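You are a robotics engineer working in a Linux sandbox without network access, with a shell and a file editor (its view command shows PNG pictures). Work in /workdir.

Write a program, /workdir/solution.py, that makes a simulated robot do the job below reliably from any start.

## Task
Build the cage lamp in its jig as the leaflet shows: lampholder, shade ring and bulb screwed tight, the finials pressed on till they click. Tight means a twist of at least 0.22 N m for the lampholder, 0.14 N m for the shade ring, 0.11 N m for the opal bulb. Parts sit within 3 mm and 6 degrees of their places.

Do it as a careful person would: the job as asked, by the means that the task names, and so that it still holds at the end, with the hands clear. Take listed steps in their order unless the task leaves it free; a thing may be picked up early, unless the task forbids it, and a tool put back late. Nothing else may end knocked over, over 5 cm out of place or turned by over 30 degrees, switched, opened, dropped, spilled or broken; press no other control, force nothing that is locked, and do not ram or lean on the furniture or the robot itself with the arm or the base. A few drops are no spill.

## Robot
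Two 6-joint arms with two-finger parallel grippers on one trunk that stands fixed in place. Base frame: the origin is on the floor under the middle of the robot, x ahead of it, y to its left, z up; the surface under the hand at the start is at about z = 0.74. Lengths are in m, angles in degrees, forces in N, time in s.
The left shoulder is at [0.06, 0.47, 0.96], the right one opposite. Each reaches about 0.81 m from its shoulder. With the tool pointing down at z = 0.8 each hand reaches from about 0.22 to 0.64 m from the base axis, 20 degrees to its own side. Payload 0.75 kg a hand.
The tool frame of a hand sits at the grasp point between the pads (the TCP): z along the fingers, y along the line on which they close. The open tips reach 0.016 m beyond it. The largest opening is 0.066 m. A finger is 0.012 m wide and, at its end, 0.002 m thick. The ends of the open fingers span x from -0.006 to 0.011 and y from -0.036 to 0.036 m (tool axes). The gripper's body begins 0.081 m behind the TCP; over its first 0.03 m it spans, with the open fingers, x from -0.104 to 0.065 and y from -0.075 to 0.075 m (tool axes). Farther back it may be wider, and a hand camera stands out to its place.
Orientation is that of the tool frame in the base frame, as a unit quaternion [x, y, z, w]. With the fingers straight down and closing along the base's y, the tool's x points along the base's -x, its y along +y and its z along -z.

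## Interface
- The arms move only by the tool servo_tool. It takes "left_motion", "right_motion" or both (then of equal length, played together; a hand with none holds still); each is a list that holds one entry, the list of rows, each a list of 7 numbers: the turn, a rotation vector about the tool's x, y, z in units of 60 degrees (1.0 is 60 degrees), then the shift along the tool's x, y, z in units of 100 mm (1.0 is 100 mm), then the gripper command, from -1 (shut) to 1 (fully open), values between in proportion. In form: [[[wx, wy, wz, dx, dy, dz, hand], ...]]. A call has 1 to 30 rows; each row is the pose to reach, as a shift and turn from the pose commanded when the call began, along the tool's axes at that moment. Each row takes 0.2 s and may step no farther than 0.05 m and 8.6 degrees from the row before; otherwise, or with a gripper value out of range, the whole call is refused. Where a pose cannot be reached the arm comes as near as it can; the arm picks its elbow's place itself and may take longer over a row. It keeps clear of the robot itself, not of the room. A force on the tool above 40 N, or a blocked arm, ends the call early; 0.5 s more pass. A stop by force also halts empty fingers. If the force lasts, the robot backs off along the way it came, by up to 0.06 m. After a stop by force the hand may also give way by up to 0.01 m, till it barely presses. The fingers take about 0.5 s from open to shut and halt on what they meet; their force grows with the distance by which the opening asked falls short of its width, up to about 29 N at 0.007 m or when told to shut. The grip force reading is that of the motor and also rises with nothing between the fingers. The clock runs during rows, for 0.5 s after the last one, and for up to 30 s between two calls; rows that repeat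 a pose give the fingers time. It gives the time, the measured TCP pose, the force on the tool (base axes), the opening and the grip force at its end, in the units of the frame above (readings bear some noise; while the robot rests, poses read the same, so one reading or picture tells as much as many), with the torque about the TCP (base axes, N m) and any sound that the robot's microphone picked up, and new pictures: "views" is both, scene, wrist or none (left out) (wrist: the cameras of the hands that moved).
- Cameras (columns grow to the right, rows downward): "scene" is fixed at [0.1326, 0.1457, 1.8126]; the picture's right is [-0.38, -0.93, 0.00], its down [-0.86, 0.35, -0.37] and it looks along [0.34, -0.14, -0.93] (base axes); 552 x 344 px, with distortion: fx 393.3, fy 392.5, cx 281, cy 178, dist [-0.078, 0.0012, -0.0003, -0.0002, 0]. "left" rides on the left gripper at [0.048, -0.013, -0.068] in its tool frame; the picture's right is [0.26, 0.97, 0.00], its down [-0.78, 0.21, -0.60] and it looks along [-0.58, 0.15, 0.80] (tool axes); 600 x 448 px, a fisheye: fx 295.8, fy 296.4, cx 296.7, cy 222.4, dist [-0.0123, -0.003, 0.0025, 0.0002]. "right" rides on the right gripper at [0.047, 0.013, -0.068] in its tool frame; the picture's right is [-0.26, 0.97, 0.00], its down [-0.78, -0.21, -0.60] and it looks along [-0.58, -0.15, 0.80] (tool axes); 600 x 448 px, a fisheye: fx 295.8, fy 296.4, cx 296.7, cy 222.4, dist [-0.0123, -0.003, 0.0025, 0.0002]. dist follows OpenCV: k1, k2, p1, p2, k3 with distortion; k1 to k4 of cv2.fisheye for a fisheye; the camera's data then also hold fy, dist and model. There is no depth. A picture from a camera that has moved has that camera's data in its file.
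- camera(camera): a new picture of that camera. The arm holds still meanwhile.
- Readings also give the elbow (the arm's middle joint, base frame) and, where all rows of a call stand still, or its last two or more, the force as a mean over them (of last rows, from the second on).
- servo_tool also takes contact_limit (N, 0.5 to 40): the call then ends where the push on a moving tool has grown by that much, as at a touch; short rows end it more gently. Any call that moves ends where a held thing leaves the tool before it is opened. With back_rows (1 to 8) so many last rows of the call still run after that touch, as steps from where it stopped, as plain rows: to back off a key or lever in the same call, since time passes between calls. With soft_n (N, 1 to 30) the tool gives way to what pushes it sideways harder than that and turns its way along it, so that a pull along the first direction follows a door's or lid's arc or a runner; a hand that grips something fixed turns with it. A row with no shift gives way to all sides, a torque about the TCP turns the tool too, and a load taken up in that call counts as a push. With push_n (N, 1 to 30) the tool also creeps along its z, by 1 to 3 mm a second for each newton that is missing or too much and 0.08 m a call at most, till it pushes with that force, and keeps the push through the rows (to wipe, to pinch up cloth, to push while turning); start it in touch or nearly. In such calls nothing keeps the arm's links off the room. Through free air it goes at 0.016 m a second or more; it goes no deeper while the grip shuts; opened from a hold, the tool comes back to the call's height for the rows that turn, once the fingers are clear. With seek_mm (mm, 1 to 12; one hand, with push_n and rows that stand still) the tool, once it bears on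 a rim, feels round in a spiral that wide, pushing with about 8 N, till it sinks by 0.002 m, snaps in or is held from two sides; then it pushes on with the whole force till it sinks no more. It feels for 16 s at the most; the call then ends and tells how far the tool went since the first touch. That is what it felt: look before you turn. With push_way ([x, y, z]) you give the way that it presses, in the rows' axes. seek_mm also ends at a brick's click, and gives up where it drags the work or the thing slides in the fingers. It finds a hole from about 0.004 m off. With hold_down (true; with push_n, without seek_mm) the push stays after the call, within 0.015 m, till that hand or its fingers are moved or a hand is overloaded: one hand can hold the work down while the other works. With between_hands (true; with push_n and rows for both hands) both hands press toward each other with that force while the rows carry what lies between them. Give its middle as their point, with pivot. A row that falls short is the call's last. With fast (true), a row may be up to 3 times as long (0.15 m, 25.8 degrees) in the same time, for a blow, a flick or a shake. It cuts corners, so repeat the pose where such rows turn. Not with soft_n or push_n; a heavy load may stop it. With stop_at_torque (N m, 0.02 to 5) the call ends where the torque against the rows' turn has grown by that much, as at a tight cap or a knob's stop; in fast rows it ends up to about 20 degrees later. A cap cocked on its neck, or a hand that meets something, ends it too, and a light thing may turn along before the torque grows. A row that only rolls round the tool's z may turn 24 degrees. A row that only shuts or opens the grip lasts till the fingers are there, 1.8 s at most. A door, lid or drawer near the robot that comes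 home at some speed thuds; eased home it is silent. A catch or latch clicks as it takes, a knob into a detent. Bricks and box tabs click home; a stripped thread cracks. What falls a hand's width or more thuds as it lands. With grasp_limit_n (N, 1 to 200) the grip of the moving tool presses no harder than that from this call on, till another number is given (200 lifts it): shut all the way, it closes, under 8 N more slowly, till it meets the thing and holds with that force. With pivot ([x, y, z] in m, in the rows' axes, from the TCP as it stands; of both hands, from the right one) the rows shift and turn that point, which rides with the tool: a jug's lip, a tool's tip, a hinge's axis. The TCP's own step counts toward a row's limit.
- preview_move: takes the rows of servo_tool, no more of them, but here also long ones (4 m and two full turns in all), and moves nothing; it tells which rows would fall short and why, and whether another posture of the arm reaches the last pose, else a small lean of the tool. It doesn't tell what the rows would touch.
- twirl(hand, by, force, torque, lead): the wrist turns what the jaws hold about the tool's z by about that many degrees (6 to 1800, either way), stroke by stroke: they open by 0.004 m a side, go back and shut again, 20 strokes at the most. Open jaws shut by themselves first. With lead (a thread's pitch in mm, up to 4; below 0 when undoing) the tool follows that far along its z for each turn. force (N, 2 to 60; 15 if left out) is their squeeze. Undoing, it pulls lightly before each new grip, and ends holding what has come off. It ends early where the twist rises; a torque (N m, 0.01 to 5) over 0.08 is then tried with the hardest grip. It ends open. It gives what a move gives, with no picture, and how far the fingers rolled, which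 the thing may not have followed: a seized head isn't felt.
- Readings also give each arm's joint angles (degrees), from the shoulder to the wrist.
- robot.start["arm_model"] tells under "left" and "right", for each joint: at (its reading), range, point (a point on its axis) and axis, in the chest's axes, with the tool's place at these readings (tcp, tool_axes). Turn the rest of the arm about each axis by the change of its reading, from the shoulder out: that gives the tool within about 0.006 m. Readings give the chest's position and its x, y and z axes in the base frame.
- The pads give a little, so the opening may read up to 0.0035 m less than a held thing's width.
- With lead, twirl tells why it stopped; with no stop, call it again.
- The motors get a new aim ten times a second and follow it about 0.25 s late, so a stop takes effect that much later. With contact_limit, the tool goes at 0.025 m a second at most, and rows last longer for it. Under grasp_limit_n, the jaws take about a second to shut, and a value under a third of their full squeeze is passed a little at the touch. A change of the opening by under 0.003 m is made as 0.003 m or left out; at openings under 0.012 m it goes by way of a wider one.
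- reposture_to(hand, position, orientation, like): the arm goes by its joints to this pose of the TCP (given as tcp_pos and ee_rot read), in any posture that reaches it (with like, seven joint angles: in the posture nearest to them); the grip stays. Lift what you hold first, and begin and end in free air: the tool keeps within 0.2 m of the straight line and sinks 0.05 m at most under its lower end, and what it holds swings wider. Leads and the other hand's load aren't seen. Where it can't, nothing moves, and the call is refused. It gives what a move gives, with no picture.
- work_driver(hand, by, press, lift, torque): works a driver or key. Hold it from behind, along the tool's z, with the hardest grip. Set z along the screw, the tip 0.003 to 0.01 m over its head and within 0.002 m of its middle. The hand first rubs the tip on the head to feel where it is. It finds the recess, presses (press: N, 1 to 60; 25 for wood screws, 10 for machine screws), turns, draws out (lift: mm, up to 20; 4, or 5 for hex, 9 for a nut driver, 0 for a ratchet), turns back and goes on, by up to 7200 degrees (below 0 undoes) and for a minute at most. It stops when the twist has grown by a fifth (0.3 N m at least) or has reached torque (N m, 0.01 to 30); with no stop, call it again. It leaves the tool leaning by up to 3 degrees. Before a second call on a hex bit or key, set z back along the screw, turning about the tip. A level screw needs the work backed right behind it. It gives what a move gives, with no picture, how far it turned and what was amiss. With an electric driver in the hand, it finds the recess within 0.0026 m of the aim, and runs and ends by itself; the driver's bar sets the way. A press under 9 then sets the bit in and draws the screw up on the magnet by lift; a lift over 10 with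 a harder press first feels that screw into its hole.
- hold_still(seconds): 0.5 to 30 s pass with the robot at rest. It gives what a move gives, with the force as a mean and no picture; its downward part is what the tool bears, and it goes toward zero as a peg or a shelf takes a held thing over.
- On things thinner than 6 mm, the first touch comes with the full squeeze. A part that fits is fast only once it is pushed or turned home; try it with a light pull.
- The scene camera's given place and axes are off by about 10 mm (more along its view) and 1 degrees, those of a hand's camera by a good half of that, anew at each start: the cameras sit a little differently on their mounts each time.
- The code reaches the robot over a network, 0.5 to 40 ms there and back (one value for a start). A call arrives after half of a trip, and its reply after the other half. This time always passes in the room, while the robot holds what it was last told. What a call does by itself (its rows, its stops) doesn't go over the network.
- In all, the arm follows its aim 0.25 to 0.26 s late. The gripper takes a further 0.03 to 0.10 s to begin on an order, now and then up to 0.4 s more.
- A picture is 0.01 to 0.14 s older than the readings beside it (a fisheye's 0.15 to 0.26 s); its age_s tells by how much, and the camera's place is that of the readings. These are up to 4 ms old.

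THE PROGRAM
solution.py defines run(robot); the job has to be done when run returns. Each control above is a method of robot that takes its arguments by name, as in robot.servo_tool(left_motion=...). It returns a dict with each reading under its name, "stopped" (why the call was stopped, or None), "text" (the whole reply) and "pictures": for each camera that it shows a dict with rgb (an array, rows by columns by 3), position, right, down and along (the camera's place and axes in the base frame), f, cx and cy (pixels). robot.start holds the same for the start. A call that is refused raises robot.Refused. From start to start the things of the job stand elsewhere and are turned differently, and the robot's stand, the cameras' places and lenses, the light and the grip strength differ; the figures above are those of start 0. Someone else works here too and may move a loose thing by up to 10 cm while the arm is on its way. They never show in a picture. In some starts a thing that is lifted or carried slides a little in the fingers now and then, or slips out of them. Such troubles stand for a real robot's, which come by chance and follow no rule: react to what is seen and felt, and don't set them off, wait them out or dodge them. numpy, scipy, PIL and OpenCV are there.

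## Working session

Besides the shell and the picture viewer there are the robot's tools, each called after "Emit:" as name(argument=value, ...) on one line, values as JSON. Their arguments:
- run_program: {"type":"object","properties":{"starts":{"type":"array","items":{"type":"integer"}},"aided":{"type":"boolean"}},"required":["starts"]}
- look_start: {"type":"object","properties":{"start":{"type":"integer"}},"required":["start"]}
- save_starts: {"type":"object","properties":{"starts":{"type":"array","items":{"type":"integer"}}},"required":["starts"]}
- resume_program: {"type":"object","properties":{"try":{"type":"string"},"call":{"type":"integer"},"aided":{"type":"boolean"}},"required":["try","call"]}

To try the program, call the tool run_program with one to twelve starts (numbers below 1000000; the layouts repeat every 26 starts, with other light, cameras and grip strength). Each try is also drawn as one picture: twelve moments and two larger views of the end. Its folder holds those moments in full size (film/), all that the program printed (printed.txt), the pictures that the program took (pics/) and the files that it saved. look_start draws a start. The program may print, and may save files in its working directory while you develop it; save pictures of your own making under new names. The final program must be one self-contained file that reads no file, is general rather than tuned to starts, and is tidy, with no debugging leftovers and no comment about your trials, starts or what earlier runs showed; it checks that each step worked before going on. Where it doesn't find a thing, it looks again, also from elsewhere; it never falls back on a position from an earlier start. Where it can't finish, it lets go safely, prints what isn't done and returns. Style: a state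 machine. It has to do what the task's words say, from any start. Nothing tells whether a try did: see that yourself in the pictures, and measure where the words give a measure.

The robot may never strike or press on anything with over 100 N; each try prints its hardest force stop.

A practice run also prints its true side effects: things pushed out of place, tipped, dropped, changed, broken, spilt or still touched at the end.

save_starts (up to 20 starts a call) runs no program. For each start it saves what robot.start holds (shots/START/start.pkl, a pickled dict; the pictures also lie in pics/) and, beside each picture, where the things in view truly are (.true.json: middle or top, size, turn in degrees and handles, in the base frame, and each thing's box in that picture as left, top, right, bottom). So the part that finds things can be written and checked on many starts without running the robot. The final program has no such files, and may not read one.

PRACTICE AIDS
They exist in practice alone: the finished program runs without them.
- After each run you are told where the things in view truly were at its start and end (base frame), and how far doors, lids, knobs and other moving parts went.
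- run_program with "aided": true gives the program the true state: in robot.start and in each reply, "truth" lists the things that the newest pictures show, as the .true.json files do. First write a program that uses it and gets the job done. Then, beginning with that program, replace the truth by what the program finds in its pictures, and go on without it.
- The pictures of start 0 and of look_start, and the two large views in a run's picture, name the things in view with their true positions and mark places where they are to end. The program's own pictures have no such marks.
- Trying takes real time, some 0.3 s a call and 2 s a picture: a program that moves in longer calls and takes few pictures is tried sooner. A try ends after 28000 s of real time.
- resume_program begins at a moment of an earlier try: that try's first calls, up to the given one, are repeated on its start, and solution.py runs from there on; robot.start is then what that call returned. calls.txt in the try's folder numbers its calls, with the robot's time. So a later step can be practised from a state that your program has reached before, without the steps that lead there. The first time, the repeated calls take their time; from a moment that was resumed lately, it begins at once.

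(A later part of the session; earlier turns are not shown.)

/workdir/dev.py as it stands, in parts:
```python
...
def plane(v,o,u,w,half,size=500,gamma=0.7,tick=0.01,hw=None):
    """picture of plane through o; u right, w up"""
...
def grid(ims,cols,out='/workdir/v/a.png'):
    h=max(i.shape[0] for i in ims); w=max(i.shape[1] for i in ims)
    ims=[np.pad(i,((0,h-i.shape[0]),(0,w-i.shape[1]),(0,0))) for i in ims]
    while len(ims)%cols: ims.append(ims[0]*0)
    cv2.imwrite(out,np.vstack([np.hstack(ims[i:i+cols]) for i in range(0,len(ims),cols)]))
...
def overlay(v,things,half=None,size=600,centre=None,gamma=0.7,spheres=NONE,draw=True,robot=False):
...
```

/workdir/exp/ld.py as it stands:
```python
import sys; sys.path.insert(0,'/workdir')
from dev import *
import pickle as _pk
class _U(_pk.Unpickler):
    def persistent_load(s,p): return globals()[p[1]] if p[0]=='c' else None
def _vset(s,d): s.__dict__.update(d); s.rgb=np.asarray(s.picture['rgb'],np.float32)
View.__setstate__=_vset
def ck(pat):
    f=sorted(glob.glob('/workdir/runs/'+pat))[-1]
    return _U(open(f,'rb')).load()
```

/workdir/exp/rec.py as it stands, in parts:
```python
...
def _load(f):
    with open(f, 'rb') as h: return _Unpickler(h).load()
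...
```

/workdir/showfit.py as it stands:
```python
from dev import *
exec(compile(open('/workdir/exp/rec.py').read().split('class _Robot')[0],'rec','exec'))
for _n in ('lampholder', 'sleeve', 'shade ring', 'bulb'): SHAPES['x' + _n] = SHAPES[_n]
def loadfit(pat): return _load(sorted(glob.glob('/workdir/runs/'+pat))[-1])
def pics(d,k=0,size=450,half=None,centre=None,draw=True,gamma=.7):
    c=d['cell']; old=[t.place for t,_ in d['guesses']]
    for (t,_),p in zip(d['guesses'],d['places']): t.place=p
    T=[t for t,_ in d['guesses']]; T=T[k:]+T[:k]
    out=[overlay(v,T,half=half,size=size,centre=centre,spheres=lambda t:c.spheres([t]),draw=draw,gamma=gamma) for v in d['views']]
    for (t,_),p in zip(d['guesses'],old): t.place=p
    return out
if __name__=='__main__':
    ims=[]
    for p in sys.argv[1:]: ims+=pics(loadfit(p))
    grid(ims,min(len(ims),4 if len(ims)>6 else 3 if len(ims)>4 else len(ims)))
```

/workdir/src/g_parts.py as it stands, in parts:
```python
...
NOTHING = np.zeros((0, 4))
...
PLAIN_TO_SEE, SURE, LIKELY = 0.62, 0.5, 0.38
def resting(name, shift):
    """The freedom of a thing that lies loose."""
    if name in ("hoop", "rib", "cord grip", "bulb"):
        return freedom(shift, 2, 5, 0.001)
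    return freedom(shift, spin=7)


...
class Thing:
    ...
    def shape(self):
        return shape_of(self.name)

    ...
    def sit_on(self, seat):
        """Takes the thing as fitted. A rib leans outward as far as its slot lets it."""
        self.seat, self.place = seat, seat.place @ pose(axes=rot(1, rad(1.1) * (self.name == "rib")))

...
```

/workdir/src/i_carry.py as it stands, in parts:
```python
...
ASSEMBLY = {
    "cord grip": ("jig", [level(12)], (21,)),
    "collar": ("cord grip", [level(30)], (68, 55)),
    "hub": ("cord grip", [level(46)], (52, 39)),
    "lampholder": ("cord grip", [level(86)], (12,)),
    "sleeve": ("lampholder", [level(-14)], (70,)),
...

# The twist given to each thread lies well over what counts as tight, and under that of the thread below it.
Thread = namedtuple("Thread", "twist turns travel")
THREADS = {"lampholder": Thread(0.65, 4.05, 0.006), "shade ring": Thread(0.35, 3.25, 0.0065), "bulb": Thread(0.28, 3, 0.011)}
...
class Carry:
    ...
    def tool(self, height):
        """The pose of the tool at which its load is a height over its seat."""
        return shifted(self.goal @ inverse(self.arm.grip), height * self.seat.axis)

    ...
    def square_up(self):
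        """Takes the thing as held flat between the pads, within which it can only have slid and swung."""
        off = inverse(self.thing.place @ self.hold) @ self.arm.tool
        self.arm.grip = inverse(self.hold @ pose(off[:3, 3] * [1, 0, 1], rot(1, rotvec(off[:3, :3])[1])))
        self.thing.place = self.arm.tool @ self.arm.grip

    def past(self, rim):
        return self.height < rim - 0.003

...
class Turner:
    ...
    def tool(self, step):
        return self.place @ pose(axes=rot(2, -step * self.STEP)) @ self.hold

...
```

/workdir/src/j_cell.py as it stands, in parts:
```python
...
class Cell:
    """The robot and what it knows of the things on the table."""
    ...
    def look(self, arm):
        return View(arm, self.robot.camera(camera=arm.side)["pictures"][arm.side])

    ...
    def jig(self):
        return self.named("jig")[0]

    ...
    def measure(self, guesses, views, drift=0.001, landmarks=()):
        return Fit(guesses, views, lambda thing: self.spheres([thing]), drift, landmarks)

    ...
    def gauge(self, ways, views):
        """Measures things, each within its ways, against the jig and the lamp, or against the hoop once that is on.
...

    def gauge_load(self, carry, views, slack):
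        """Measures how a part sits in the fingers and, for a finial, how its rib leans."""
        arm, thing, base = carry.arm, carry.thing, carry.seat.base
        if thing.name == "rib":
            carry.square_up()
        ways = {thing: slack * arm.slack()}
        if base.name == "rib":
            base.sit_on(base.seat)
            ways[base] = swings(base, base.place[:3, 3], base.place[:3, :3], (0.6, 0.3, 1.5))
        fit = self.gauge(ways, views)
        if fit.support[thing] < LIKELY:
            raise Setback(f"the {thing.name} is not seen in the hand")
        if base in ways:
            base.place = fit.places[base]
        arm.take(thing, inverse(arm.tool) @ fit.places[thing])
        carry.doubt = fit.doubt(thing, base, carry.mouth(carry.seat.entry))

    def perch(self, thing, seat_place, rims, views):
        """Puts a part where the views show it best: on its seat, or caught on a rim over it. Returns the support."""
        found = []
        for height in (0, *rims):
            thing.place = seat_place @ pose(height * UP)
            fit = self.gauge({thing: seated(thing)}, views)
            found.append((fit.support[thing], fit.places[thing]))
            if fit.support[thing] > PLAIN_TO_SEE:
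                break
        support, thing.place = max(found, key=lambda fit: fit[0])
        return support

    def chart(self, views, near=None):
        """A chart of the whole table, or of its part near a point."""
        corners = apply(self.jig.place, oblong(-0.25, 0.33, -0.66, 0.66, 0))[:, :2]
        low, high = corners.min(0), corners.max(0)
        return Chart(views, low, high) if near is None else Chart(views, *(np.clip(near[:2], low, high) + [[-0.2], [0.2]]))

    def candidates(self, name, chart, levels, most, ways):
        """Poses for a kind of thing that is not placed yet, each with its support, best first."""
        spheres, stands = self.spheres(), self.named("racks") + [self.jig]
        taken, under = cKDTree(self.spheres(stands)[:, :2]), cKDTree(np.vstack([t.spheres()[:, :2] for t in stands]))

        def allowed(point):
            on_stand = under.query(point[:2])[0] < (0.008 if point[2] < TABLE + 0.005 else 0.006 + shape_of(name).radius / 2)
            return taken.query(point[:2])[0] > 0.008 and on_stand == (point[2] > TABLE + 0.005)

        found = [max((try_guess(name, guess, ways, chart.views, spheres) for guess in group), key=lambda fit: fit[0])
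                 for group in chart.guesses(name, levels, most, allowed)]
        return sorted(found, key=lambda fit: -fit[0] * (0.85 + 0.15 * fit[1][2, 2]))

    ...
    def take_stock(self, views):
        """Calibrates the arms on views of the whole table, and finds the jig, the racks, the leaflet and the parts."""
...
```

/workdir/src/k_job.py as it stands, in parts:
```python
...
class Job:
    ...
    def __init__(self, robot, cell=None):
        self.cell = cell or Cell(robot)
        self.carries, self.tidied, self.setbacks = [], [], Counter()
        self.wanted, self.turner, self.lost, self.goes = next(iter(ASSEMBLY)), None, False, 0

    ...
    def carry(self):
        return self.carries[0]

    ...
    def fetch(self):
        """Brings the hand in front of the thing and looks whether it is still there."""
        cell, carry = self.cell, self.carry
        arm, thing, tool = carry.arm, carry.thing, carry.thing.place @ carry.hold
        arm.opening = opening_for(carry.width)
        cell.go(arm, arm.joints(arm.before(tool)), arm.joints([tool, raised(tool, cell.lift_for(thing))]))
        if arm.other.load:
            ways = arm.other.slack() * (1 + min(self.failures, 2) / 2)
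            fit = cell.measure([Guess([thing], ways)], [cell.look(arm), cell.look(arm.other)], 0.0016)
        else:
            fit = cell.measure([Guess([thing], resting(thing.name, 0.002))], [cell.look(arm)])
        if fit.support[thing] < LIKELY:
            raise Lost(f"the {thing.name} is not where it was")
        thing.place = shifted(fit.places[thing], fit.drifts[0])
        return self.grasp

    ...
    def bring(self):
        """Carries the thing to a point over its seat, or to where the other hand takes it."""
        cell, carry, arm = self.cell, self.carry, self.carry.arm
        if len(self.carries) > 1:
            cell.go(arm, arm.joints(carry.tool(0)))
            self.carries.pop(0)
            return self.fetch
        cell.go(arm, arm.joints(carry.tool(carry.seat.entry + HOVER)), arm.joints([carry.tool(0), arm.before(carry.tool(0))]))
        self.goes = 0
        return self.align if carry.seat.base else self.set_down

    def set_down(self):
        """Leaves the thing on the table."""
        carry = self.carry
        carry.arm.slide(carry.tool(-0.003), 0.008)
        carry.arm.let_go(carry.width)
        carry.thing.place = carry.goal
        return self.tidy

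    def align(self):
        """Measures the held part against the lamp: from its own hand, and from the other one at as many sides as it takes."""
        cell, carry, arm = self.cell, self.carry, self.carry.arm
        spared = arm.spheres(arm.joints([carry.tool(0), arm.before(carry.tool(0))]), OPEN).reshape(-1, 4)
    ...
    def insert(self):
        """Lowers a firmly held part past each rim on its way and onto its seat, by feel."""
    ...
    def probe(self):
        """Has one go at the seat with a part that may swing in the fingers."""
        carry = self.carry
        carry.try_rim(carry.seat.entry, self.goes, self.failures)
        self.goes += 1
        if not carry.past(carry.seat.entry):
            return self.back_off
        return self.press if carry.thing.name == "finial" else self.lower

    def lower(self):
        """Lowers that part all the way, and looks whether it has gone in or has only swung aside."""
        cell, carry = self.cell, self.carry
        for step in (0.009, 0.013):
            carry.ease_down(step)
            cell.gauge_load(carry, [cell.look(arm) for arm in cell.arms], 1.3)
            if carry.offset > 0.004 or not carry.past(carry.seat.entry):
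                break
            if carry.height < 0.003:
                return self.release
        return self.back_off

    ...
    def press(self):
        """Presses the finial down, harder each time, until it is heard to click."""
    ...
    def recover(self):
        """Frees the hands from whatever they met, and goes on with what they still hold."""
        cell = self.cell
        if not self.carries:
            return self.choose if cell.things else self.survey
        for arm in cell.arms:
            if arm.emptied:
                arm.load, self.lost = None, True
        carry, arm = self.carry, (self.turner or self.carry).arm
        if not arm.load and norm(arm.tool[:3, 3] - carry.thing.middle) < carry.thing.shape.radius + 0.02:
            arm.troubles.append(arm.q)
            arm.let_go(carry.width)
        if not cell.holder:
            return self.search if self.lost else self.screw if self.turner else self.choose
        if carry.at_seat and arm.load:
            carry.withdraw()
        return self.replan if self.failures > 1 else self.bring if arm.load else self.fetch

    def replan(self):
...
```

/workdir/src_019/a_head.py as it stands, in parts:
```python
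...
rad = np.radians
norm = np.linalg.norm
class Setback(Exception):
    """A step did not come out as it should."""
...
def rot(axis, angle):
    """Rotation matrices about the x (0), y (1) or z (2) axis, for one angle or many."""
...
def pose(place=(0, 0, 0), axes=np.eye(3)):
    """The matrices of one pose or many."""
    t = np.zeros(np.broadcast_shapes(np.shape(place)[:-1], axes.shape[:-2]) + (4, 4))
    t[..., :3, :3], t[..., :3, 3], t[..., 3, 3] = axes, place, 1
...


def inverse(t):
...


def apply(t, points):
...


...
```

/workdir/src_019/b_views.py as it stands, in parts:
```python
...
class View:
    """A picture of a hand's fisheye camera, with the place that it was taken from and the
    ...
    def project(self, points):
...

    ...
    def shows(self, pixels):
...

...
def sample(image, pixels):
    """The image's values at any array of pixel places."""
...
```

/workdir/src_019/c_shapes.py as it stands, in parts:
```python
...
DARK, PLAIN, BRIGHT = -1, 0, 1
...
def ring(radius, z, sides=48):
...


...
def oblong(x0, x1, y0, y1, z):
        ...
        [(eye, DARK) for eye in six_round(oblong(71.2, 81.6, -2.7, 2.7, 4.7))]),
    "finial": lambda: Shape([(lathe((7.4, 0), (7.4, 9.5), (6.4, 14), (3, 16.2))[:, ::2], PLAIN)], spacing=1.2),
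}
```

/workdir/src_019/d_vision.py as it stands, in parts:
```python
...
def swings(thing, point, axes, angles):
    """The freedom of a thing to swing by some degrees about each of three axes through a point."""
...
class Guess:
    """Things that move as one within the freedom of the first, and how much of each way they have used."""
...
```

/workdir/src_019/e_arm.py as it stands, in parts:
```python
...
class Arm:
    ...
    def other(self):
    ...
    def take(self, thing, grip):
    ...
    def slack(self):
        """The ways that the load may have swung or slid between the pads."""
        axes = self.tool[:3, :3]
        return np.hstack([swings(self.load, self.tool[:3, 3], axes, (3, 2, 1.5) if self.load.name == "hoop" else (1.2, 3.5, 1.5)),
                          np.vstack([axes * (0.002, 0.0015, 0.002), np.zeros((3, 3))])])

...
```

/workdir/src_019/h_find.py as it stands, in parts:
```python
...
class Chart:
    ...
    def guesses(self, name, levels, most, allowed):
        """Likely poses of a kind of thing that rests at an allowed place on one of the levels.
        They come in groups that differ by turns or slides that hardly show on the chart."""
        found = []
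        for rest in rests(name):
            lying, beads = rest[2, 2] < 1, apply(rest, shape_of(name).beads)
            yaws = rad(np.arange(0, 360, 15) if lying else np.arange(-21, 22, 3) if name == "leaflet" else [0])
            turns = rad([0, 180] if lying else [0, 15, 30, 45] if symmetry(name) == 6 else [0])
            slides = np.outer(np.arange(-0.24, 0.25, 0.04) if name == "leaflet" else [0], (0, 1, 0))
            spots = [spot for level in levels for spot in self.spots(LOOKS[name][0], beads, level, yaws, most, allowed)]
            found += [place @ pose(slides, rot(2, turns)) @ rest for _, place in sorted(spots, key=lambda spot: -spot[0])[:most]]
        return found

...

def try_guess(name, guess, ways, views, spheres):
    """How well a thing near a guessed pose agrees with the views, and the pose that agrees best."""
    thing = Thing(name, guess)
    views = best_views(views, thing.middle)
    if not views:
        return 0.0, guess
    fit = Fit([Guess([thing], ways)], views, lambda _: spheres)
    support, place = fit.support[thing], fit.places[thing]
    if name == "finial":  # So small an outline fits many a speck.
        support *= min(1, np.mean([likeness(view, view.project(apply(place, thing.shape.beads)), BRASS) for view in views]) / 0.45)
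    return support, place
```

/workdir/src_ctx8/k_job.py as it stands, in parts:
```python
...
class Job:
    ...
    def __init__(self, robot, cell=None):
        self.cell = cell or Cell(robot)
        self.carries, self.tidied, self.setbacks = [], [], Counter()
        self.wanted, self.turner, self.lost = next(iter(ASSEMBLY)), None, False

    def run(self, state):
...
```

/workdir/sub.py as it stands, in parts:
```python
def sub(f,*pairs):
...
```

View /workdir/v/a.png

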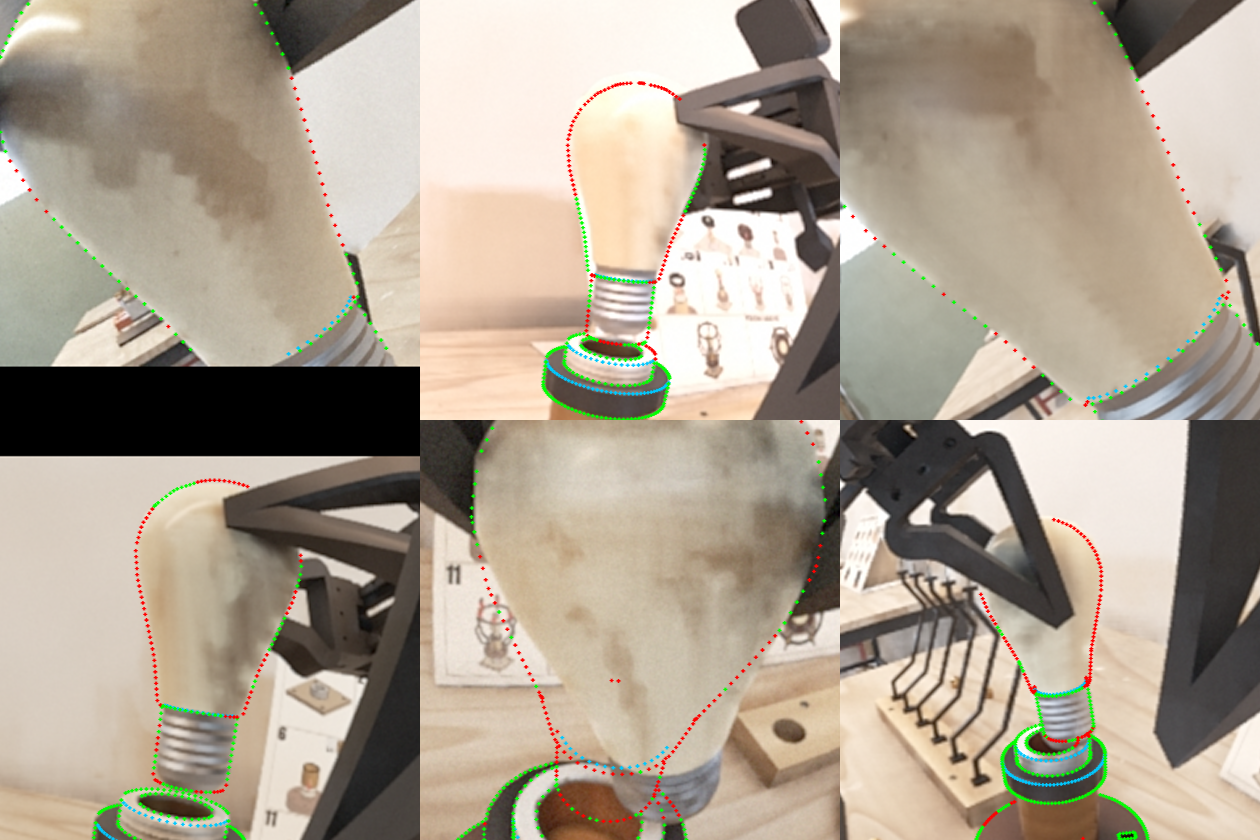

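```bash
cd /workdir; export OMP_NUM_THREADS=1; python - <<'E'
from sub import sub
sub('src/j_cell.py',
'''    def gauge_load(self, carry, views, slack):
        """Measures how a part sits in the fingers and, for a finial, how its rib leans."""
        arm, thing, base = carry.arm, carry.thing, carry.seat.base
        if thing.name == "rib":
            carry.square_up()
        ways = {thing: slack * arm.slack()}
        if base.name == "rib":
            base.place = base.seat.rest
'''.replace('base.place = base.seat.rest','base.sit_on(base.seat)')+'''            ways[base] = swings(base, base.place[:3, 3], base.place[:3, :3], (0.6, 0.3, 1.5))
        fit = self.gauge(ways, views)
        if fit.support[thing] < LIKELY:
            raise Setback(f"the {thing.name} is not seen in the hand")
        if base in ways:
''','''    def fit_load(self, arm, views, fit_within):
        """Fits a load within its slack. If it is not plain to see there, looks for it wherever it can
        have slid and swung to between the pads."""
        thing, grip, fit = arm.load, arm.grip, fit_within(arm.slack())
        if fit.support[thing] < PLAIN_TO_SEE:
            spheres, slides = self.spheres([thing]), np.linspace(-0.03, 0.03, 9)
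            grips = [pose((x, 0, z), rot(1, rad(swing))) @ grip for x, z, swing in product(slides, slides, range(-24, 25, 12))]
            _, place = best(try_guess(thing.name, arm.tool @ other, 1.6 * arm.slack(), views, spheres, 0.0016) for other in grips
                            if norm(apply(other, thing.shape.beads)[:, ::2], axis=1).min() < 0.012)
            arm.take(thing, inverse(arm.tool) @ place)
            if fit_within(arm.slack()).support[thing] > fit.support[thing] + 0.08:
                raise Setback(f"the {thing.name} has slid in the fingers")
            arm.take(thing, grip)
        if fit.support[thing] < LIKELY:
            raise Setback(f"the {thing.name} is not seen in the hand")
        return fit

    def gauge_load(self, carry, views, leeway):
        """Measures how a part sits in the fingers and, for a finial, how its rib leans."""
        arm, thing, base, ways = carry.arm, carry.thing, carry.seat.base, {}
        if thing.name == "rib":
            carry.square_up()
        if base.name == "rib":
            base.sit_on(base.seat)
            ways[base] = swings(base, base.place[:3, 3], base.place[:3, :3], (0.6, 0.3, 1.5))
        fit = self.fit_load(arm, views, lambda slack: self.gauge({thing: leeway * slack, **ways}, views))
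        if base in ways:
''',
'support, thing.place = max(found, key=lambda fit: fit[0])','support, thing.place = best(found)',
'''        found = [max((try_guess(name, guess, ways, chart.views, spheres) for guess in group), key=lambda fit: fit[0])
''','''        found = [best(try_guess(name, guess, ways, chart.views, spheres) for guess in group)
''')
sub('src/h_find.py','''def try_guess(name, guess, ways, views, spheres):''','''def best(found):
    return max(found, key=lambda pair: pair[0])


def try_guess(name, guess, ways, views, spheres, drift=0.0006):''','lambda _: spheres)','lambda _: spheres, drift)',
'''            turns = rad([0, 180] if lying else''','''            turns = rad(np.arange(0, 360, 20 if name == "finial" else 180) if lying else''')
sub('src/c_shapes.py','''(3, 16.2))[:, ::2], PLAIN)], spacing=1.2),''','''(3, 16.2))[:, ::2], PLAIN)],
                            [(ring(2.5, 0, 12)[::-1], DARK)], spacing=1.2),''')
sub('src/e_arm.py','''        axes = self.tool[:3, :3]
        return np.hstack([swings(self.load, self.tool[:3, 3], axes, (3, 2, 1.5) if self.load.name == "hoop" else (1.2, 3.5, 1.5)),
''','''        axes, angles = self.tool[:3, :3], {"hoop": (3, 2, 1.5), "bulb": (3, 3.5, 3)}.get(self.load.name, (1.2, 3.5, 1.5))
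        return np.hstack([swings(self.load, self.tool[:3, 3], axes, angles),
''')
sub('src/k_job.py','''            ways = arm.other.slack() * (1 + min(self.failures, 2) / 2)
            fit = cell.measure([Guess([thing], ways)], [cell.look(arm), cell.look(arm.other)], 0.0016)
''','''            views = [cell.look(arm), cell.look(arm.other)]
            fit = cell.fit_load(arm.other, views, lambda slack: cell.measure([Guess([thing], 1.2 * slack)], views, 0.0016))
''',
'''        if not carry.past(carry.seat.entry):
            return self.back_off
        return self.press if carry.thing.name == "finial" else self.lower
''','''        return self.lower if carry.past(carry.seat.entry) else self.back_off
''',
'''            if carry.height < 0.003:
                return self.release
''','''            if carry.thing.name == "finial":
                return self.press
            if carry.height < 0.003:
                return self.release
''',
'''        carry = self.carry
        for force, wiggle in ((12, 0), (17, 3), (22, 4)):
            if not carry.arm.emptied:
                with suppress(Stopped):
                    carry.arm.press(carry.tool(carry.height), carry.thing.middle, force, wiggle)
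            if "snap" in self.cell.heard or "click" in self.cell.heard:
                return self.leave
        raise Setback("the finial did not click")
''','''        carry, (force, wiggle) = self.carry, PRESSES[self.presses]
        self.presses += 1
        with suppress(Stopped):
            carry.arm.press(carry.tool(carry.height), carry.thing.middle, force, wiggle)
        if "snap" in self.cell.heard or "click" in self.cell.heard:
            return self.leave
        if carry.arm.emptied or self.presses == len(PRESSES):
            raise Setback("the finial did not click")
        return self.lower
''',
'''self.wanted, self.turner, self.lost, self.goes = next(iter(ASSEMBLY)), None, False, 0''','''self.wanted, self.turner, self.lost = next(iter(ASSEMBLY)), None, False
        self.goes = self.presses = 0''',
'''        self.goes = 0
        return self.align if''','''        self.goes = self.presses = 0
        return self.align if''',
'''        return self.replan if self.failures > 1 else self.bring if arm.load else self.fetch
''','''        return self.replan
''')
sub('src/i_carry.py','''
# The twist given''','''PRESSES = ((12, 0), (17, 2), (22, 4))  # Forces on a finial, each with the degrees by which it is wiggled.

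# The twist given''')
E
grep -n "best\b" src/*.py | cut -c1-150; ls runs/019_start58/pics | sed -n '1,4p;$p'; ls runs/019_start58/ck | awk -F_ '$1>=835 && $1<=841 || $1>=928' | tr '\n' ' '; cat runs/019_start58/pics/836*json
```

```text
src/d_vision.py:67:        best = np.argsort(-strength, axis=1)[:, :self.PEAKS]
src/d_vision.py:68:        return np.take_along_axis(np.clip(steps, -reach, reach), best, 1), np.take_along_axis(strength, best, 1)
src/d_vision.py:130:            best = tries[np.argsort(-scores)[:40]]
src/d_vision.py:132:            tries = np.vstack([best, np.repeat(best, 20, 0) + spread])
src/d_vision.py:133:        self.amounts = best[0]
src/f_plan.py:100:    """Postures from which the arm's camera sees the points past the screens, best first and each
src/h_find.py:52:        """The allowed places and yaws at which beads cover the colour best, each with its score."""
src/h_find.py:68:        best, which = np.max(scores, 0), np.argmax(scores, 0)
src/h_find.py:69:        peaks = np.argwhere((best == cv2.dilate(best, np.ones((9, 9)))) & (best > 0.05))
src/h_find.py:70:        found = [(best[i, j], pose(np.r_[self.flat[i, j], TABLE + level], rot(2, yaws[which[i, j]]))) for i, j in peaks]
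src/h_find.py:97:def best(found):
src/h_find.py:102:    """How well a thing near a guessed pose agrees with the views, and the pose that agrees best."""
src/i_carry.py:304:            best = np.unravel_index(merits.argmax(), merits.shape)
src/i_carry.py:305:            options.append((merits[best] + (arm.load is thing), arm, grips.poses[best], grips.widths[best[0]], steps[best]))
src/j_cell.py:63:        """Clear places on the table that both hands reach, best first."""
src/j_cell.py:155:            _, place = best(try_guess(thing.name, arm.tool @ other, 1.6 * arm.slack(), views, spheres, 0.0016) for other in grips
src/j_cell.py:180:        """Puts a part where the views show it best: on its seat, or caught on a rim over it. Returns the support."""
src/j_cell.py:188:        support, thing.place = best(found)
src/j_cell.py:198:        """Poses for a kind of thing that is not placed yet, each with its support, best first."""
src/j_cell.py:206:        found = [best(try_guess(name, guess, ways, chart.views, spheres) for guess in group)
src/j_cell.py:211:        """Adds things at the best of the found poses that are sure enough and apart."""
src/k_job.py:201:        """Leaves the part on its thread and takes the best grip for turning."""
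000_left.json
000_left.png
000_right.json
000_right.png
995_right.png
0835_08_recover.pkl 0835_09_search.pkl 0841_10_tidy.pkl 0841_11_choose.pkl 0841_12_fetch.pkl 0928_49_recover.pkl 0928_50_search.pkl 0934_51_tidy.pkl 0934_52_choose.pkl 0934_53_fetch.pkl 0936_54_grasp.pkl 0939_55_recover.pkl 0941_56_search.pkl 0946_57_tidy.pkl 0946_58_choose.pkl 0946_59_finish.pkl index.pkl {"position": [0.4486, -0.2432, 1.1094], "right": [-0.2454, 0.9692, 0.0197], "down": [0.6729, 0.1557, 0.7232], "along": [0.6979, 0.1907, -0.6903], "f": 295.8, "cx": 296.7, "cy": 222.4, "fy": 296.4, "dist": [-0.0123, -0.003, 0.0025, 0.0002], "model": "fisheye", "age_s": 0.189}
```

```bash
cd /workdir; export OMP_NUM_THREADS=1; sed -i 's/^def best(found):/def likeliest(found):/' src/h_find.py; sed -i -E 's/(= |\[)best\((try_guess|found)/\1likeliest(\2/' src/j_cell.py; grep -n likeliest src/*.py | cut -c1-120; ls runs/019_start58/pics | grep json | awk -F_ '$1>=825 && $1<=900 || $1>960' | tr '\n' ' '; sed -n 830,845p runs/019_start58/calls.txt | cut -c1-120; grep -n " camera" runs/019_start58/log.txt | awk '$2>830 && $2<845 || $2>927'
```

```text
src/h_find.py:97:def likeliest(found):
src/j_cell.py:155:            _, place = likeliest(try_guess(thing.name, arm.tool @ other, 1.6 * arm.slack(), views, sph
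src/j_cell.py:188:        support, thing.place = likeliest(found)
src/j_cell.py:206:        found = [likeliest(try_guess(name, guess, ways, chart.views, spheres) for guess in group)
1001_left.json 1003_left.json 1005_left.json 826_left.json 831_left.json 832_right.json 835_left.json 836_right.json 839_right.json 845_right.json 847_left.json 849_left.json 858_right.json 863_right.json 865_left.json 867_left.json 876_right.json 877_left.json 879_left.json 882_right.json 884_left.json 891_right.json 893_left.json 895_left.json 897_left.json 899_right.json 963_right.json 965_left.json 967_left.json 972_right.json 974_left.json 976_left.json 986_right.json 988_right.json 990_right.json 993_right.json 995_right.json 830 1576.7 s servo_tool
831 1580.5 s servo_tool
832 1582.4 s servo_tool
833 1583.4 s servo_tool
834 1585.7 s servo_tool
835 1589.9 s servo_tool
836 1589.9 s camera
837 1594.5 s servo_tool
838 1594.6 s camera
839 1598.1 s servo_tool
840 1598.2 s camera
841 1602.7 s servo_tool
842 1602.7 s camera
843 1607.4 s servo_tool
844 1607.4 s camera
845 1610.4 s servo_tool
1192:  836 camera right
1198:  838 camera left
1200:  840 camera left
1202:  842 camera left
1208:  844 camera right
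1373:  929 camera right
1379:  931 camera right
1381:  933 camera right
1383:  935 camera right
1389:  937 camera right
1400:  943 camera left
1402:  945 camera left
1404:  947 camera left
```

```bash
cd /workdir; export OMP_NUM_THREADS=1; cat >> exp/ld.py <<'E'
import json as _js
def views_at(run,cell,calls):
    """Views of the camera calls (my numbering), with the arms of a checkpoint's cell"""
    cams=[int(l.split()[0]) for l in open('/workdir/runs/%s/log.txt'%run) if ' camera ' in l[:16]]
    files=sorted((f for f in glob.glob('/workdir/runs/%s/pics/*.json'%run) if not f.split('/')[-1].startswith('000')),key=lambda f:int(f.split('/')[-1].split('_')[0]))
    assert len(cams)==len(files),(len(cams),len(files)); V=[]
    for n in calls:
        f=files[cams.index(n)]; p=_js.load(open(f)); p['rgb']=cv2.imread(f[:-4]+'png')[...,::-1].copy(); side=f[:-5].split('_')[-1]
        V.append(View([a for a in cell.arms if a.side==side][0],p))
    return V
E
cat > exp/ly.py <<'E'
import sys; sys.path.insert(0,'/workdir/exp')
from ld import *
import showfit
ims=[]
for pat,calls in (('0841*tidy*',(838,840,842)),('0934*tidy*',(931,933,935)),('0946*tidy*',(943,945,947))):
    job,_=ck('019_start58/ck/'+pat); c=job.cell; t=c.things.pop(); V=views_at('019_start58',c,calls); t0=time.time()
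    print(t.name,t.place[:3,3],t.place[:3,2])
    F=c.candidates('finial',c.chart(V,t.middle),[0,.012,.024],6,resting('finial',.004))
    print('%.1fs'%(time.time()-t0),*['%.2f %s %s'%(s,p[:3,3]*1e3,p[:3,2]) for s,p in F[:4]],sep='\n  ')
    t.place=F[0][1]; ims+=[showfit.overlay(v,[t],half=35,size=300,spheres=lambda _:NOTHING) for v in V]
grid(ims,3)
E
python exp/ly.py
```

```text
finial [0.39 0.02 0.74] [0. 0. 1.]
3.8s
  0.82 [381.62  20.64 747.4 ] [0.97 0.24 0.  ]
  0.60 [388.26  20.85 740.  ] [0. 0. 1.]
  0.20 [213.69 -38.46 740.  ] [0. 0. 1.]
  0.22 [212.51 -35.95 747.4 ] [1.   0.07 0.  ]
finial [ 0.31 -0.22  0.74] [0. 0. 1.]
2.7s
  0.80 [ 306.52 -222.01  740.  ] [0. 0. 1.]
  0.60 [ 237.12 -379.53  740.  ] [0. 0. 1.]
  0.68 [ 310.94 -226.73  747.4 ] [-0.71  0.7   0.  ]
  0.55 [ 238.51 -389.55  747.4 ] [-0.15  0.99  0.  ]
finial [0.36 0.01 0.75] [0.73 0.68 0.  ]
3.7s
  0.82 [360.27   7.94 747.4 ] [0.75 0.66 0.  ]
  0.65 [363.92  11.35 740.  ] [0. 0. 1.]
  0.11 [471.87  47.35 759.4 ] [-1.    0.01  0.  ]
  0.10 [470.64  56.54 771.4 ] [-0.98 -0.18  0.  ]
```

View /workdir/v/a.png

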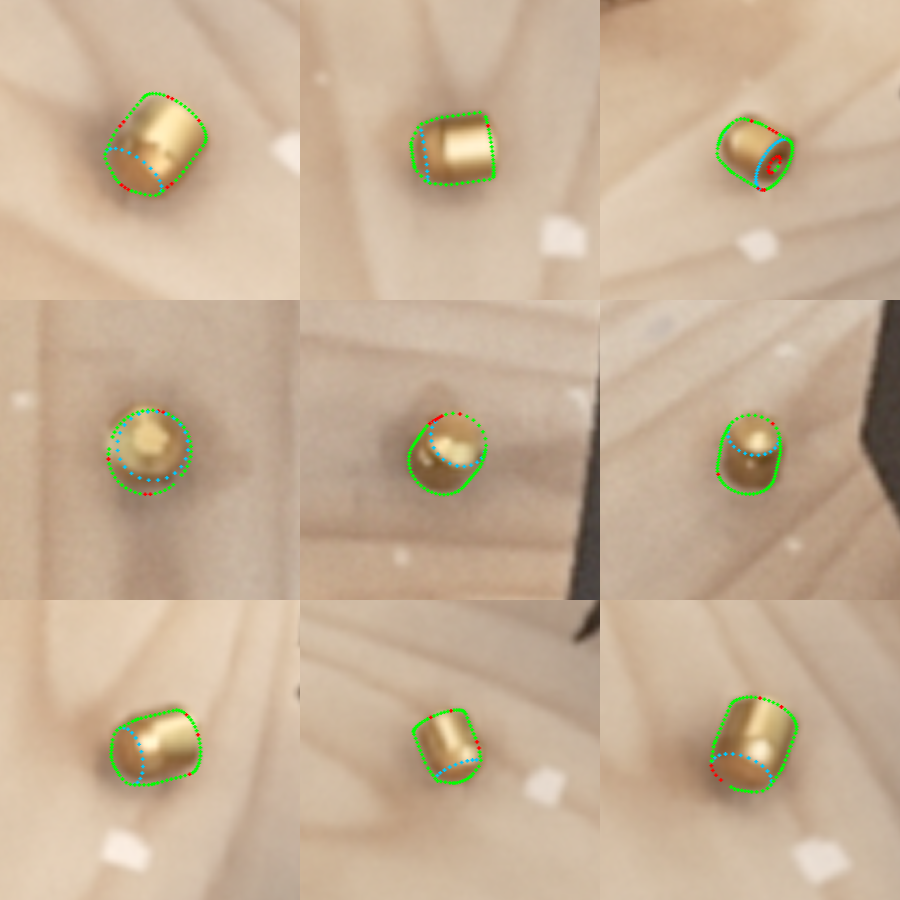

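```bash
cd /workdir; export OMP_NUM_THREADS=1; cat > exp/ly2.py <<'E'
import sys; sys.path.insert(0,'/workdir/exp')
from ld import *
import showfit
job,_=ck('019_start58/ck/0841*tidy*'); c=job.cell; t=c.things.pop(); V=views_at('019_start58',c,(838,840,842))
F=c.candidates('finial',c.chart(V,t.middle),[0,.012,.024],6,resting('finial',.004)); p=F[0][1]
ims=[plane(V[2],p[:3,3],p[:3,0],p[:3,1],.011,size=300,tick=.002)]
job,_=ck('019_start58/ck/0934*tidy*'); c=job.cell; t=c.things.pop(); V=views_at('019_start58',c,(931,933,935))
print([(x.name,np.round(x.middle*1e3)) for x in c.things if not x.seat])
t.place=pose((.23712,-.37953,.74)); ims+=[showfit.overlay(v,[t],half=60,size=300,spheres=lambda _:NOTHING) for v in V]
grid(ims,4)
E
python exp/ly2.py
```

```text
[('jig', array([ 478., -144.,  756.])), ('racks', array([ 466., -132.,  752.])), ('leaflet', array([ 755., -454.,  873.])), ('finial', array([509., 370., 748.])), ('finial', array([287.,  -6., 748.])), ('finial', array([ 339., -132.,  748.])), ('finial', array([367.,  15., 748.]))]
```

View /workdir/v/a.png

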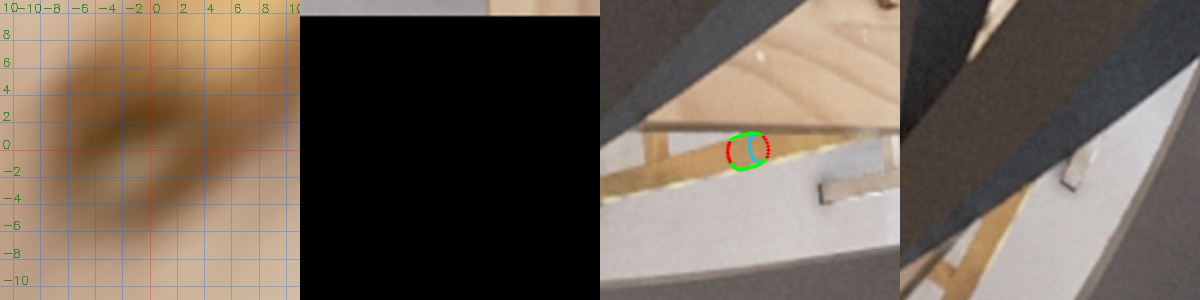

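```bash
cd /workdir; export OMP_NUM_THREADS=1; ls exp/*.py *.py | tr '\n' ' '; grep -l "found.pkl" exp/*.py *.py; sed -n 30,80p dev.py
```

```text
ba.py ba2.py crop.py dev.py exp/base.py exp/cfg.py exp/cover.py exp/cover2.py exp/e1.py exp/e2.py exp/e3.py exp/fin.py exp/fin2.py exp/fin3.py exp/goes.py exp/ld.py exp/ly.py exp/ly2.py exp/m1.py exp/m2.py exp/m3.py exp/mos.py exp/rec.py exp/s1.py exp/sf.py exp/slip.py exp/slip2.py exp/sup.py exp/t_dbg.py exp/t_doubt.py exp/t_far.py exp/t_fin.py exp/t_find.py exp/t_ghost.py exp/t_learn.py exp/t_rib.py exp/t_ribshape.py exp/t_s20.py exp/t_take.py exp/t_yaw.py exp/tl.py exp/trunk.py exp/trunk2.py exp/trunk3.py exp/tw.py exp/x_screw.py exp/x_strip.py geo.py ins.py kfit.py mock.py mont.py rep.py shapes_try.py showfit.py solution.py sub.py t.py tab.py tt.py tune.py exp/t_dbg.py
exp/t_find.py
exp/t_rib.py
exp/t_take.py
mock.py
    h=max(i.shape[0] for i in ims); w=max(i.shape[1] for i in ims)
    ims=[np.pad(i,((0,h-i.shape[0]),(0,w-i.shape[1]),(0,0))) for i in ims]
    while len(ims)%cols: ims.append(ims[0]*0)
    cv2.imwrite(out,np.vstack([np.hstack(ims[i:i+cols]) for i in range(0,len(ims),cols)]))
def boxc(lo,hi): return np.array([[x,y,z] for x in (lo[0],hi[0]) for y in (lo[1],hi[1]) for z in (lo[2],hi[2])])
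def cal0():
    links,nud=pickle.load(open('/workdir/cal0.pkl','rb')); V=old_views('/workdir/runs/003_start0',links,['look'])
    for v,n in zip(V,nud): v.nudge=n; v.locate()
    return links,V
def top(v,c,half,**k): return plane(v,c,[0,-1,0],[1,0,0],half,**k)
def side(v,c,half,**k):
    d=unit((np.array(c)-v.eye)*[1,1,0]); return plane(v,c,np.cross(d,UP),UP,half,**k)
class T0:
    def __init__(s,shape,place): s.shape,s.place=shape,place
NONE=np.zeros((0,4))
def overlay(v,things,half=None,size=600,centre=None,gamma=0.7,spheres=NONE,draw=True,robot=False):
    c=v.project(apply(things[0].place,things[0].shape.middle) if centre is None else np.array(centre))
    if half is None: half=1.15*things[0].shape.radius*v.focal[0]/norm(v.eye-apply(things[0].place,things[0].shape.middle))+6
    k=size/2/half; M=np.array([[-k,0,size/2+k*c[0]],[0,-k,size/2+k*c[1]]])
    im=cv2.warpAffine(v.rgb,M,(size,size),flags=cv2.INTER_CUBIC)
    im=np.ascontiguousarray((255*(np.clip(im,0,255)/255)**gamma).astype(np.uint8)[...,::-1])
    if draw:
      for t in things:
        tr=Trace(v,t,t.place,spheres(t) if callable(spheres) else spheres,4,600); a=tr.agreement(np.zeros(len(tr.points)),1.2).max(1,initial=0)/np.where(tr.outline,1,.5)
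        for p,o,g in zip(tr.pixels@M[:,:2].T+M[:,2],tr.outline,a):
            cv2.circle(im,(int(p[0]*8),int(p[1]*8)),10,((0,255,0) if g>0.4 else (0,0,255)) if o else (255,200,0),-1,cv2.LINE_AA,3)
    if robot:
        for s in v.robot:
            d=norm(s[:3]-v.eye)
            if d<s[3]*1.2 or (s[:3]-v.eye)@v.camera[:3,2]<0.2*d: continue
            p=M@np.r_[v.project(s[:3]),1]; cv2.circle(im,(int(p[0]),int(p[1])),int(k*v.focal[0]*np.arcsin(s[3]/d)),(255,0,255),1,cv2.LINE_AA)
    return im
import json
class Fake:
    pass
def survey(run,cal=True):
    if isinstance(run,int): run=sorted(glob.glob('/workdir/runs/*_start%d/log.pkl'%run),key=lambda f:'007' not in f and '008' not in f)[0][:-8]
    L=pickle.load(open(run+'/log.pkl','rb')); c=Fake(); c.arms=[Arm(c,k) for k in SIDES]; V=[]
    for a in c.arms:
        m=[inverse(told_pose(o,a.side))@told_camera(o['pictures'][a.side]) for o in L if o['side']==a.side]
        a.linkage.mount=pose(np.mean([x[:3,3] for x in m],0),Rotation.from_matrix([x[:3,:3] for x in m]).mean().as_matrix())
    done=cal and os.path.exists(run+'/cal.pkl')
    if done:
        err,nud=pickle.load(open(run+'/cal.pkl','rb'))
        for a,e in zip(c.arms,err): a.linkage.errors=e
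    for o in L:
        for a in c.arms: a.read(o)
        a=c.arms[o['side']=='right']; V.append(View(a,o['pictures'][a.side]))
    if done:
        for v,n in zip(V,nud): v.nudge=n; v.locate()
    elif cal:
```

```bash
cd /workdir; export OMP_NUM_THREADS=1; cat exp/t_take.py; cat exp/t_find.py | head -50; cat exp/mos.py | head -30; ls runs/*/survey*.pkl | tr '\n' ' '
```

```text
import sys; sys.path.insert(0,'/workdir')
from mock import *
for n in map(int,sys.argv[1:]):
    r=Robot(); job=Job(r); r.job=job; c=job.cell
    c.things=[Thing(a,b) for a,b in pickle.load(open('/workdir/shots/%d/found.pkl'%n,'rb'))]; c.floor=TABLE
    line=''
    for t in list(c.things):
        if t.name not in HOLDS or t.name=='rib': continue
        ob=Obstacles(c.spheres([t])); free=Obstacles(BODY)
        k=[t.grips.costs_at(a,t.place,LIFT,ob).min() for a in c.arms]; f=[t.grips.costs_at(a,t.place,LIFT,free).min() for a in c.arms]
        if min(k)>1.2:
            near=sorted((cKDTree(o.spheres()[:,:2]).query(t.middle[:2])[0],o.name) for o in c.things if o is not t)[:2]
            line+='\n    %s %s cost %s free %s near %s'%(t.name,np.round(t.middle*1e3),np.round(k,1),np.round(f,1),[(b,round(a*1e3)) for a,b in near])
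    print(n,np.round(c.jig.place[:2,3]*1e3),line)
import sys; sys.path.insert(0,"/workdir")
from showfit import *
from showfit import _load
Cell.look_round=lambda s,p: out.append("LOOKROUND") or []
NAMES={'cord grip':'cord grip','collar':'lamp collar','hub':'slotted hub','sleeve':'brass sleeve','hoop':'cage hoop','lampholder':'lampholder','shade ring':'shade ring','bulb':'opal bulb','finial':'brass finial','rib':'cage rib'}
adopt0=Cell.adopt
def adopt(s,name,found,*a,**k):
    out.append(name+' '+' '.join('%.2f%s'%(a,'L' if p[2,2]<.5 else '') for a,p in found)); adopt0(s,name,found,*a,**k)
Cell.adopt=adopt
for n in map(int,sys.argv[1:]):
    F=sorted(glob.glob('/workdir/runs/*_start%d/survey*.pkl'%n))
    if n in RUNS: f,V=survey(n,False)
    elif F: d=_load(F[-1]); f,V=d['cell'],d['views']
    else: continue
    t0=time.time(); out=[]
    c=Cell.__new__(Cell); c.arms=f.arms; c.things=[]; c.take_stock(V)
    T=truth(n); J=c.jig.place; r0=[t['centre'] for t in T if t['name']=='cage rib']
    print(n,'%.0fs'%(time.time()-t0),len(c.things),' | '.join(out))
    P=[];Q=[];N=[]
    for t in T:
        for th in c.things:
            if NAMES.get(th.name)==t['name'] and norm(th.middle-t['centre'])<.022: P.append(th.middle); Q.append(t['centre']); N.append(th.name)
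    P,Q=np.array(P),np.array(Q); k=np.array([x not in('rib','hoop','bulb') for x in N]); a,b=P[k]-P[k].mean(0),Q[k]-Q[k].mean(0); yaw=np.arctan2((a[:,0]*b[:,1]-a[:,1]*b[:,0]).sum(),(a[:,:2]*b[:,:2]).sum())
    E=(P-P[k].mean(0))@rot(2,yaw).T+Q[k].mean(0)-Q
    print('   ',len(T),len(N),' '.join('%s(%.0f,%.0f,%.0f)'%(x[:4],*e) for x,e in zip(N,E*1e3)))
    pickle.dump([(t.name,t.place) for t in c.things],open('shots/%d/found.pkl'%n,'wb'))
    pickle.dump([a.linkage.errors for a in c.arms],open('shots/%d/errors.pkl'%n,'wb'))
from dev import *
def prep(v):
    blocked=np.zeros(v.rgb.shape[:2],np.uint8)
    d=v.robot[:,:3]-v.eye; far=norm(d,axis=1); ok=(d@v.camera[:3,2]>0.2*far)&(far>v.robot[:,3])
    for p,r in zip(v.project(v.robot[ok,:3]),v.focal[0]*np.arcsin(v.robot[ok,3]/far[ok])):
        cv2.circle(blocked,np.int32(p),int(1.1*r+6),1,-1)
    v.free=np.float32(1-blocked)
    P=np.stack(np.meshgrid(np.arange(.3,.72,.01),np.arange(-.55,.35,.01),[TABLE]),-1).reshape(-1,3)
    px=v.project(P); ok=v.inside(px)&(sample(v.free,px)>.99)
    L=np.log(v.rgb+10); v.tint=L-np.median(sample(L,px[ok]),0)
def mosaic(V,h,cell=0.003):
    P=np.stack(np.meshgrid(np.arange(.82,.12,-cell),np.arange(.6,-.72,-cell),[TABLE+h],indexing='ij'),-1)[:,:,0]
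    C=[]
    for v in V:
        px=v.project(P); d=P-v.eye
        ok=v.inside(px)&(sample(v.free,px)>.99)&(norm(d,axis=-1)<0.6)
        C.append(np.where(ok[...,None],sample(v.tint,px),np.nan))
    C=np.sort(C,0); n=np.isfinite(C).sum(0)
    return (np.take_along_axis(C,(n[None]-1)//2,0)+np.take_along_axis(C,np.minimum(n[None]//2,len(V)-1),0))[0]/2,n[...,0]
if __name__=='__main__':
  ims=[]
  for n in (0,9,10,19):
    c,V=survey(n)
    for v in V: prep(v)
    for h in (0.008,0.03):
        t=time.time(); M,k=mosaic(V,h); print(time.time()-t)
        ims.append(cv2.resize(np.uint8(np.clip(np.exp(np.nan_to_num(M,nan=-1))*170,0,255))[...,::-1],None,fx=2,fy=2))
  grid(ims,2)
runs/008_start0/survey26.pkl runs/008_start10/survey26.pkl runs/008_start19/survey26.pkl runs/008_start4/survey26.pkl runs/011_start0/survey26.pkl runs/011_start10/survey26.pkl runs/011_start21/survey26.pkl runs/011_start4/survey26.pkl runs/014_start0/survey26.pkl runs/014_start10/survey26.pkl runs/014_start4/survey26.pkl runs/014_start8/survey26.pkl runs/015_start1/survey27.pkl runs/015_start11/survey27.pkl runs/015_start12/survey26.pkl runs/015_start13/survey26.pkl runs/015_start14/survey26.pkl runs/015_start15/survey27.pkl runs/015_start17/survey26.pkl runs/015_start18/survey27.pkl runs/015_start20/survey26.pkl runs/015_start22/survey26.pkl runs/015_start5/survey26.pkl runs/015_start6/survey27.pkl runs/016_start0/survey36.pkl runs/016_start11/survey36.pkl runs/016_start17/survey36.pkl runs/016_start21/survey36.pkl runs/017_start0/survey36.pkl runs/017_start14/survey36.pkl runs/017_start15/survey36.pkl runs/017_start17/survey36.pkl runs/018_start35/survey36.pkl runs/018_start40/survey36.pkl runs/018_start46/survey36.pkl runs/018_start47/survey36.pkl runs/019_start42/survey36.pkl runs/019_start50/survey36.pkl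 runs/019_start51/survey36.pkl runs/019_start58/survey36.pkl 
```

```bash
cd /workdir; export OMP_NUM_THREADS=1; cat > exp/edge.py <<'E'
import sys; sys.path.insert(0,'/workdir/exp')
from ld import *
import showfit
ims=[]
for run in ('019_start58','019_start51'):
    d=showfit._load('/workdir/runs/%s/survey36.pkl'%run); c=Cell.__new__(Cell); c.arms=d['cell'].arms; c.things=[]; V=d['views']; Cell.look_round=lambda s,p:[]; c.take_stock(V)
    cell=.0025; P=apply(c.jig.place,np.stack(np.meshgrid(np.arange(.6,-.35,-cell),np.arange(.8,-.8,-cell),[0],indexing='ij'),-1)[:,:,0])
    C=[]
    for v in V:
        px=v.project(P); ok=v.shows(px)&(norm(P-v.eye,axis=-1)<.9); C.append(np.where(ok[...,None],sample(v.rgb,px),np.nan))
    import warnings; warnings.simplefilter('ignore'); M=np.uint8(np.nan_to_num(np.nanmedian(C,0)))[...,::-1].copy()
    for x in np.arange(-.3,.6,.1): cv2.line(M,(0,int((.6-x)/cell)),(30,int((.6-x)/cell)),(0,0,255)); cv2.putText(M,'%.1f'%x,(32,int((.6-x)/cell)+4),0,.4,(0,0,255))
    for y in np.arange(-.7,.8,.1): cv2.line(M,(int((.8-y)/cell),0),(int((.8-y)/cell),20),(0,0,255)); cv2.putText(M,'%.1f'%y,(int((.8-y)/cell)-10,32),0,.35,(0,0,255))
    cv2.polylines(M,[np.int32([[(.8-y)/cell,(.6-x)/cell] for x,y,_ in oblong(-.25,.33,-.66,.66,0)])],1,(255,0,0))
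    ims.append(M)
grid(ims,2)
E
python exp/edge.py
```

```text
(no output)
```

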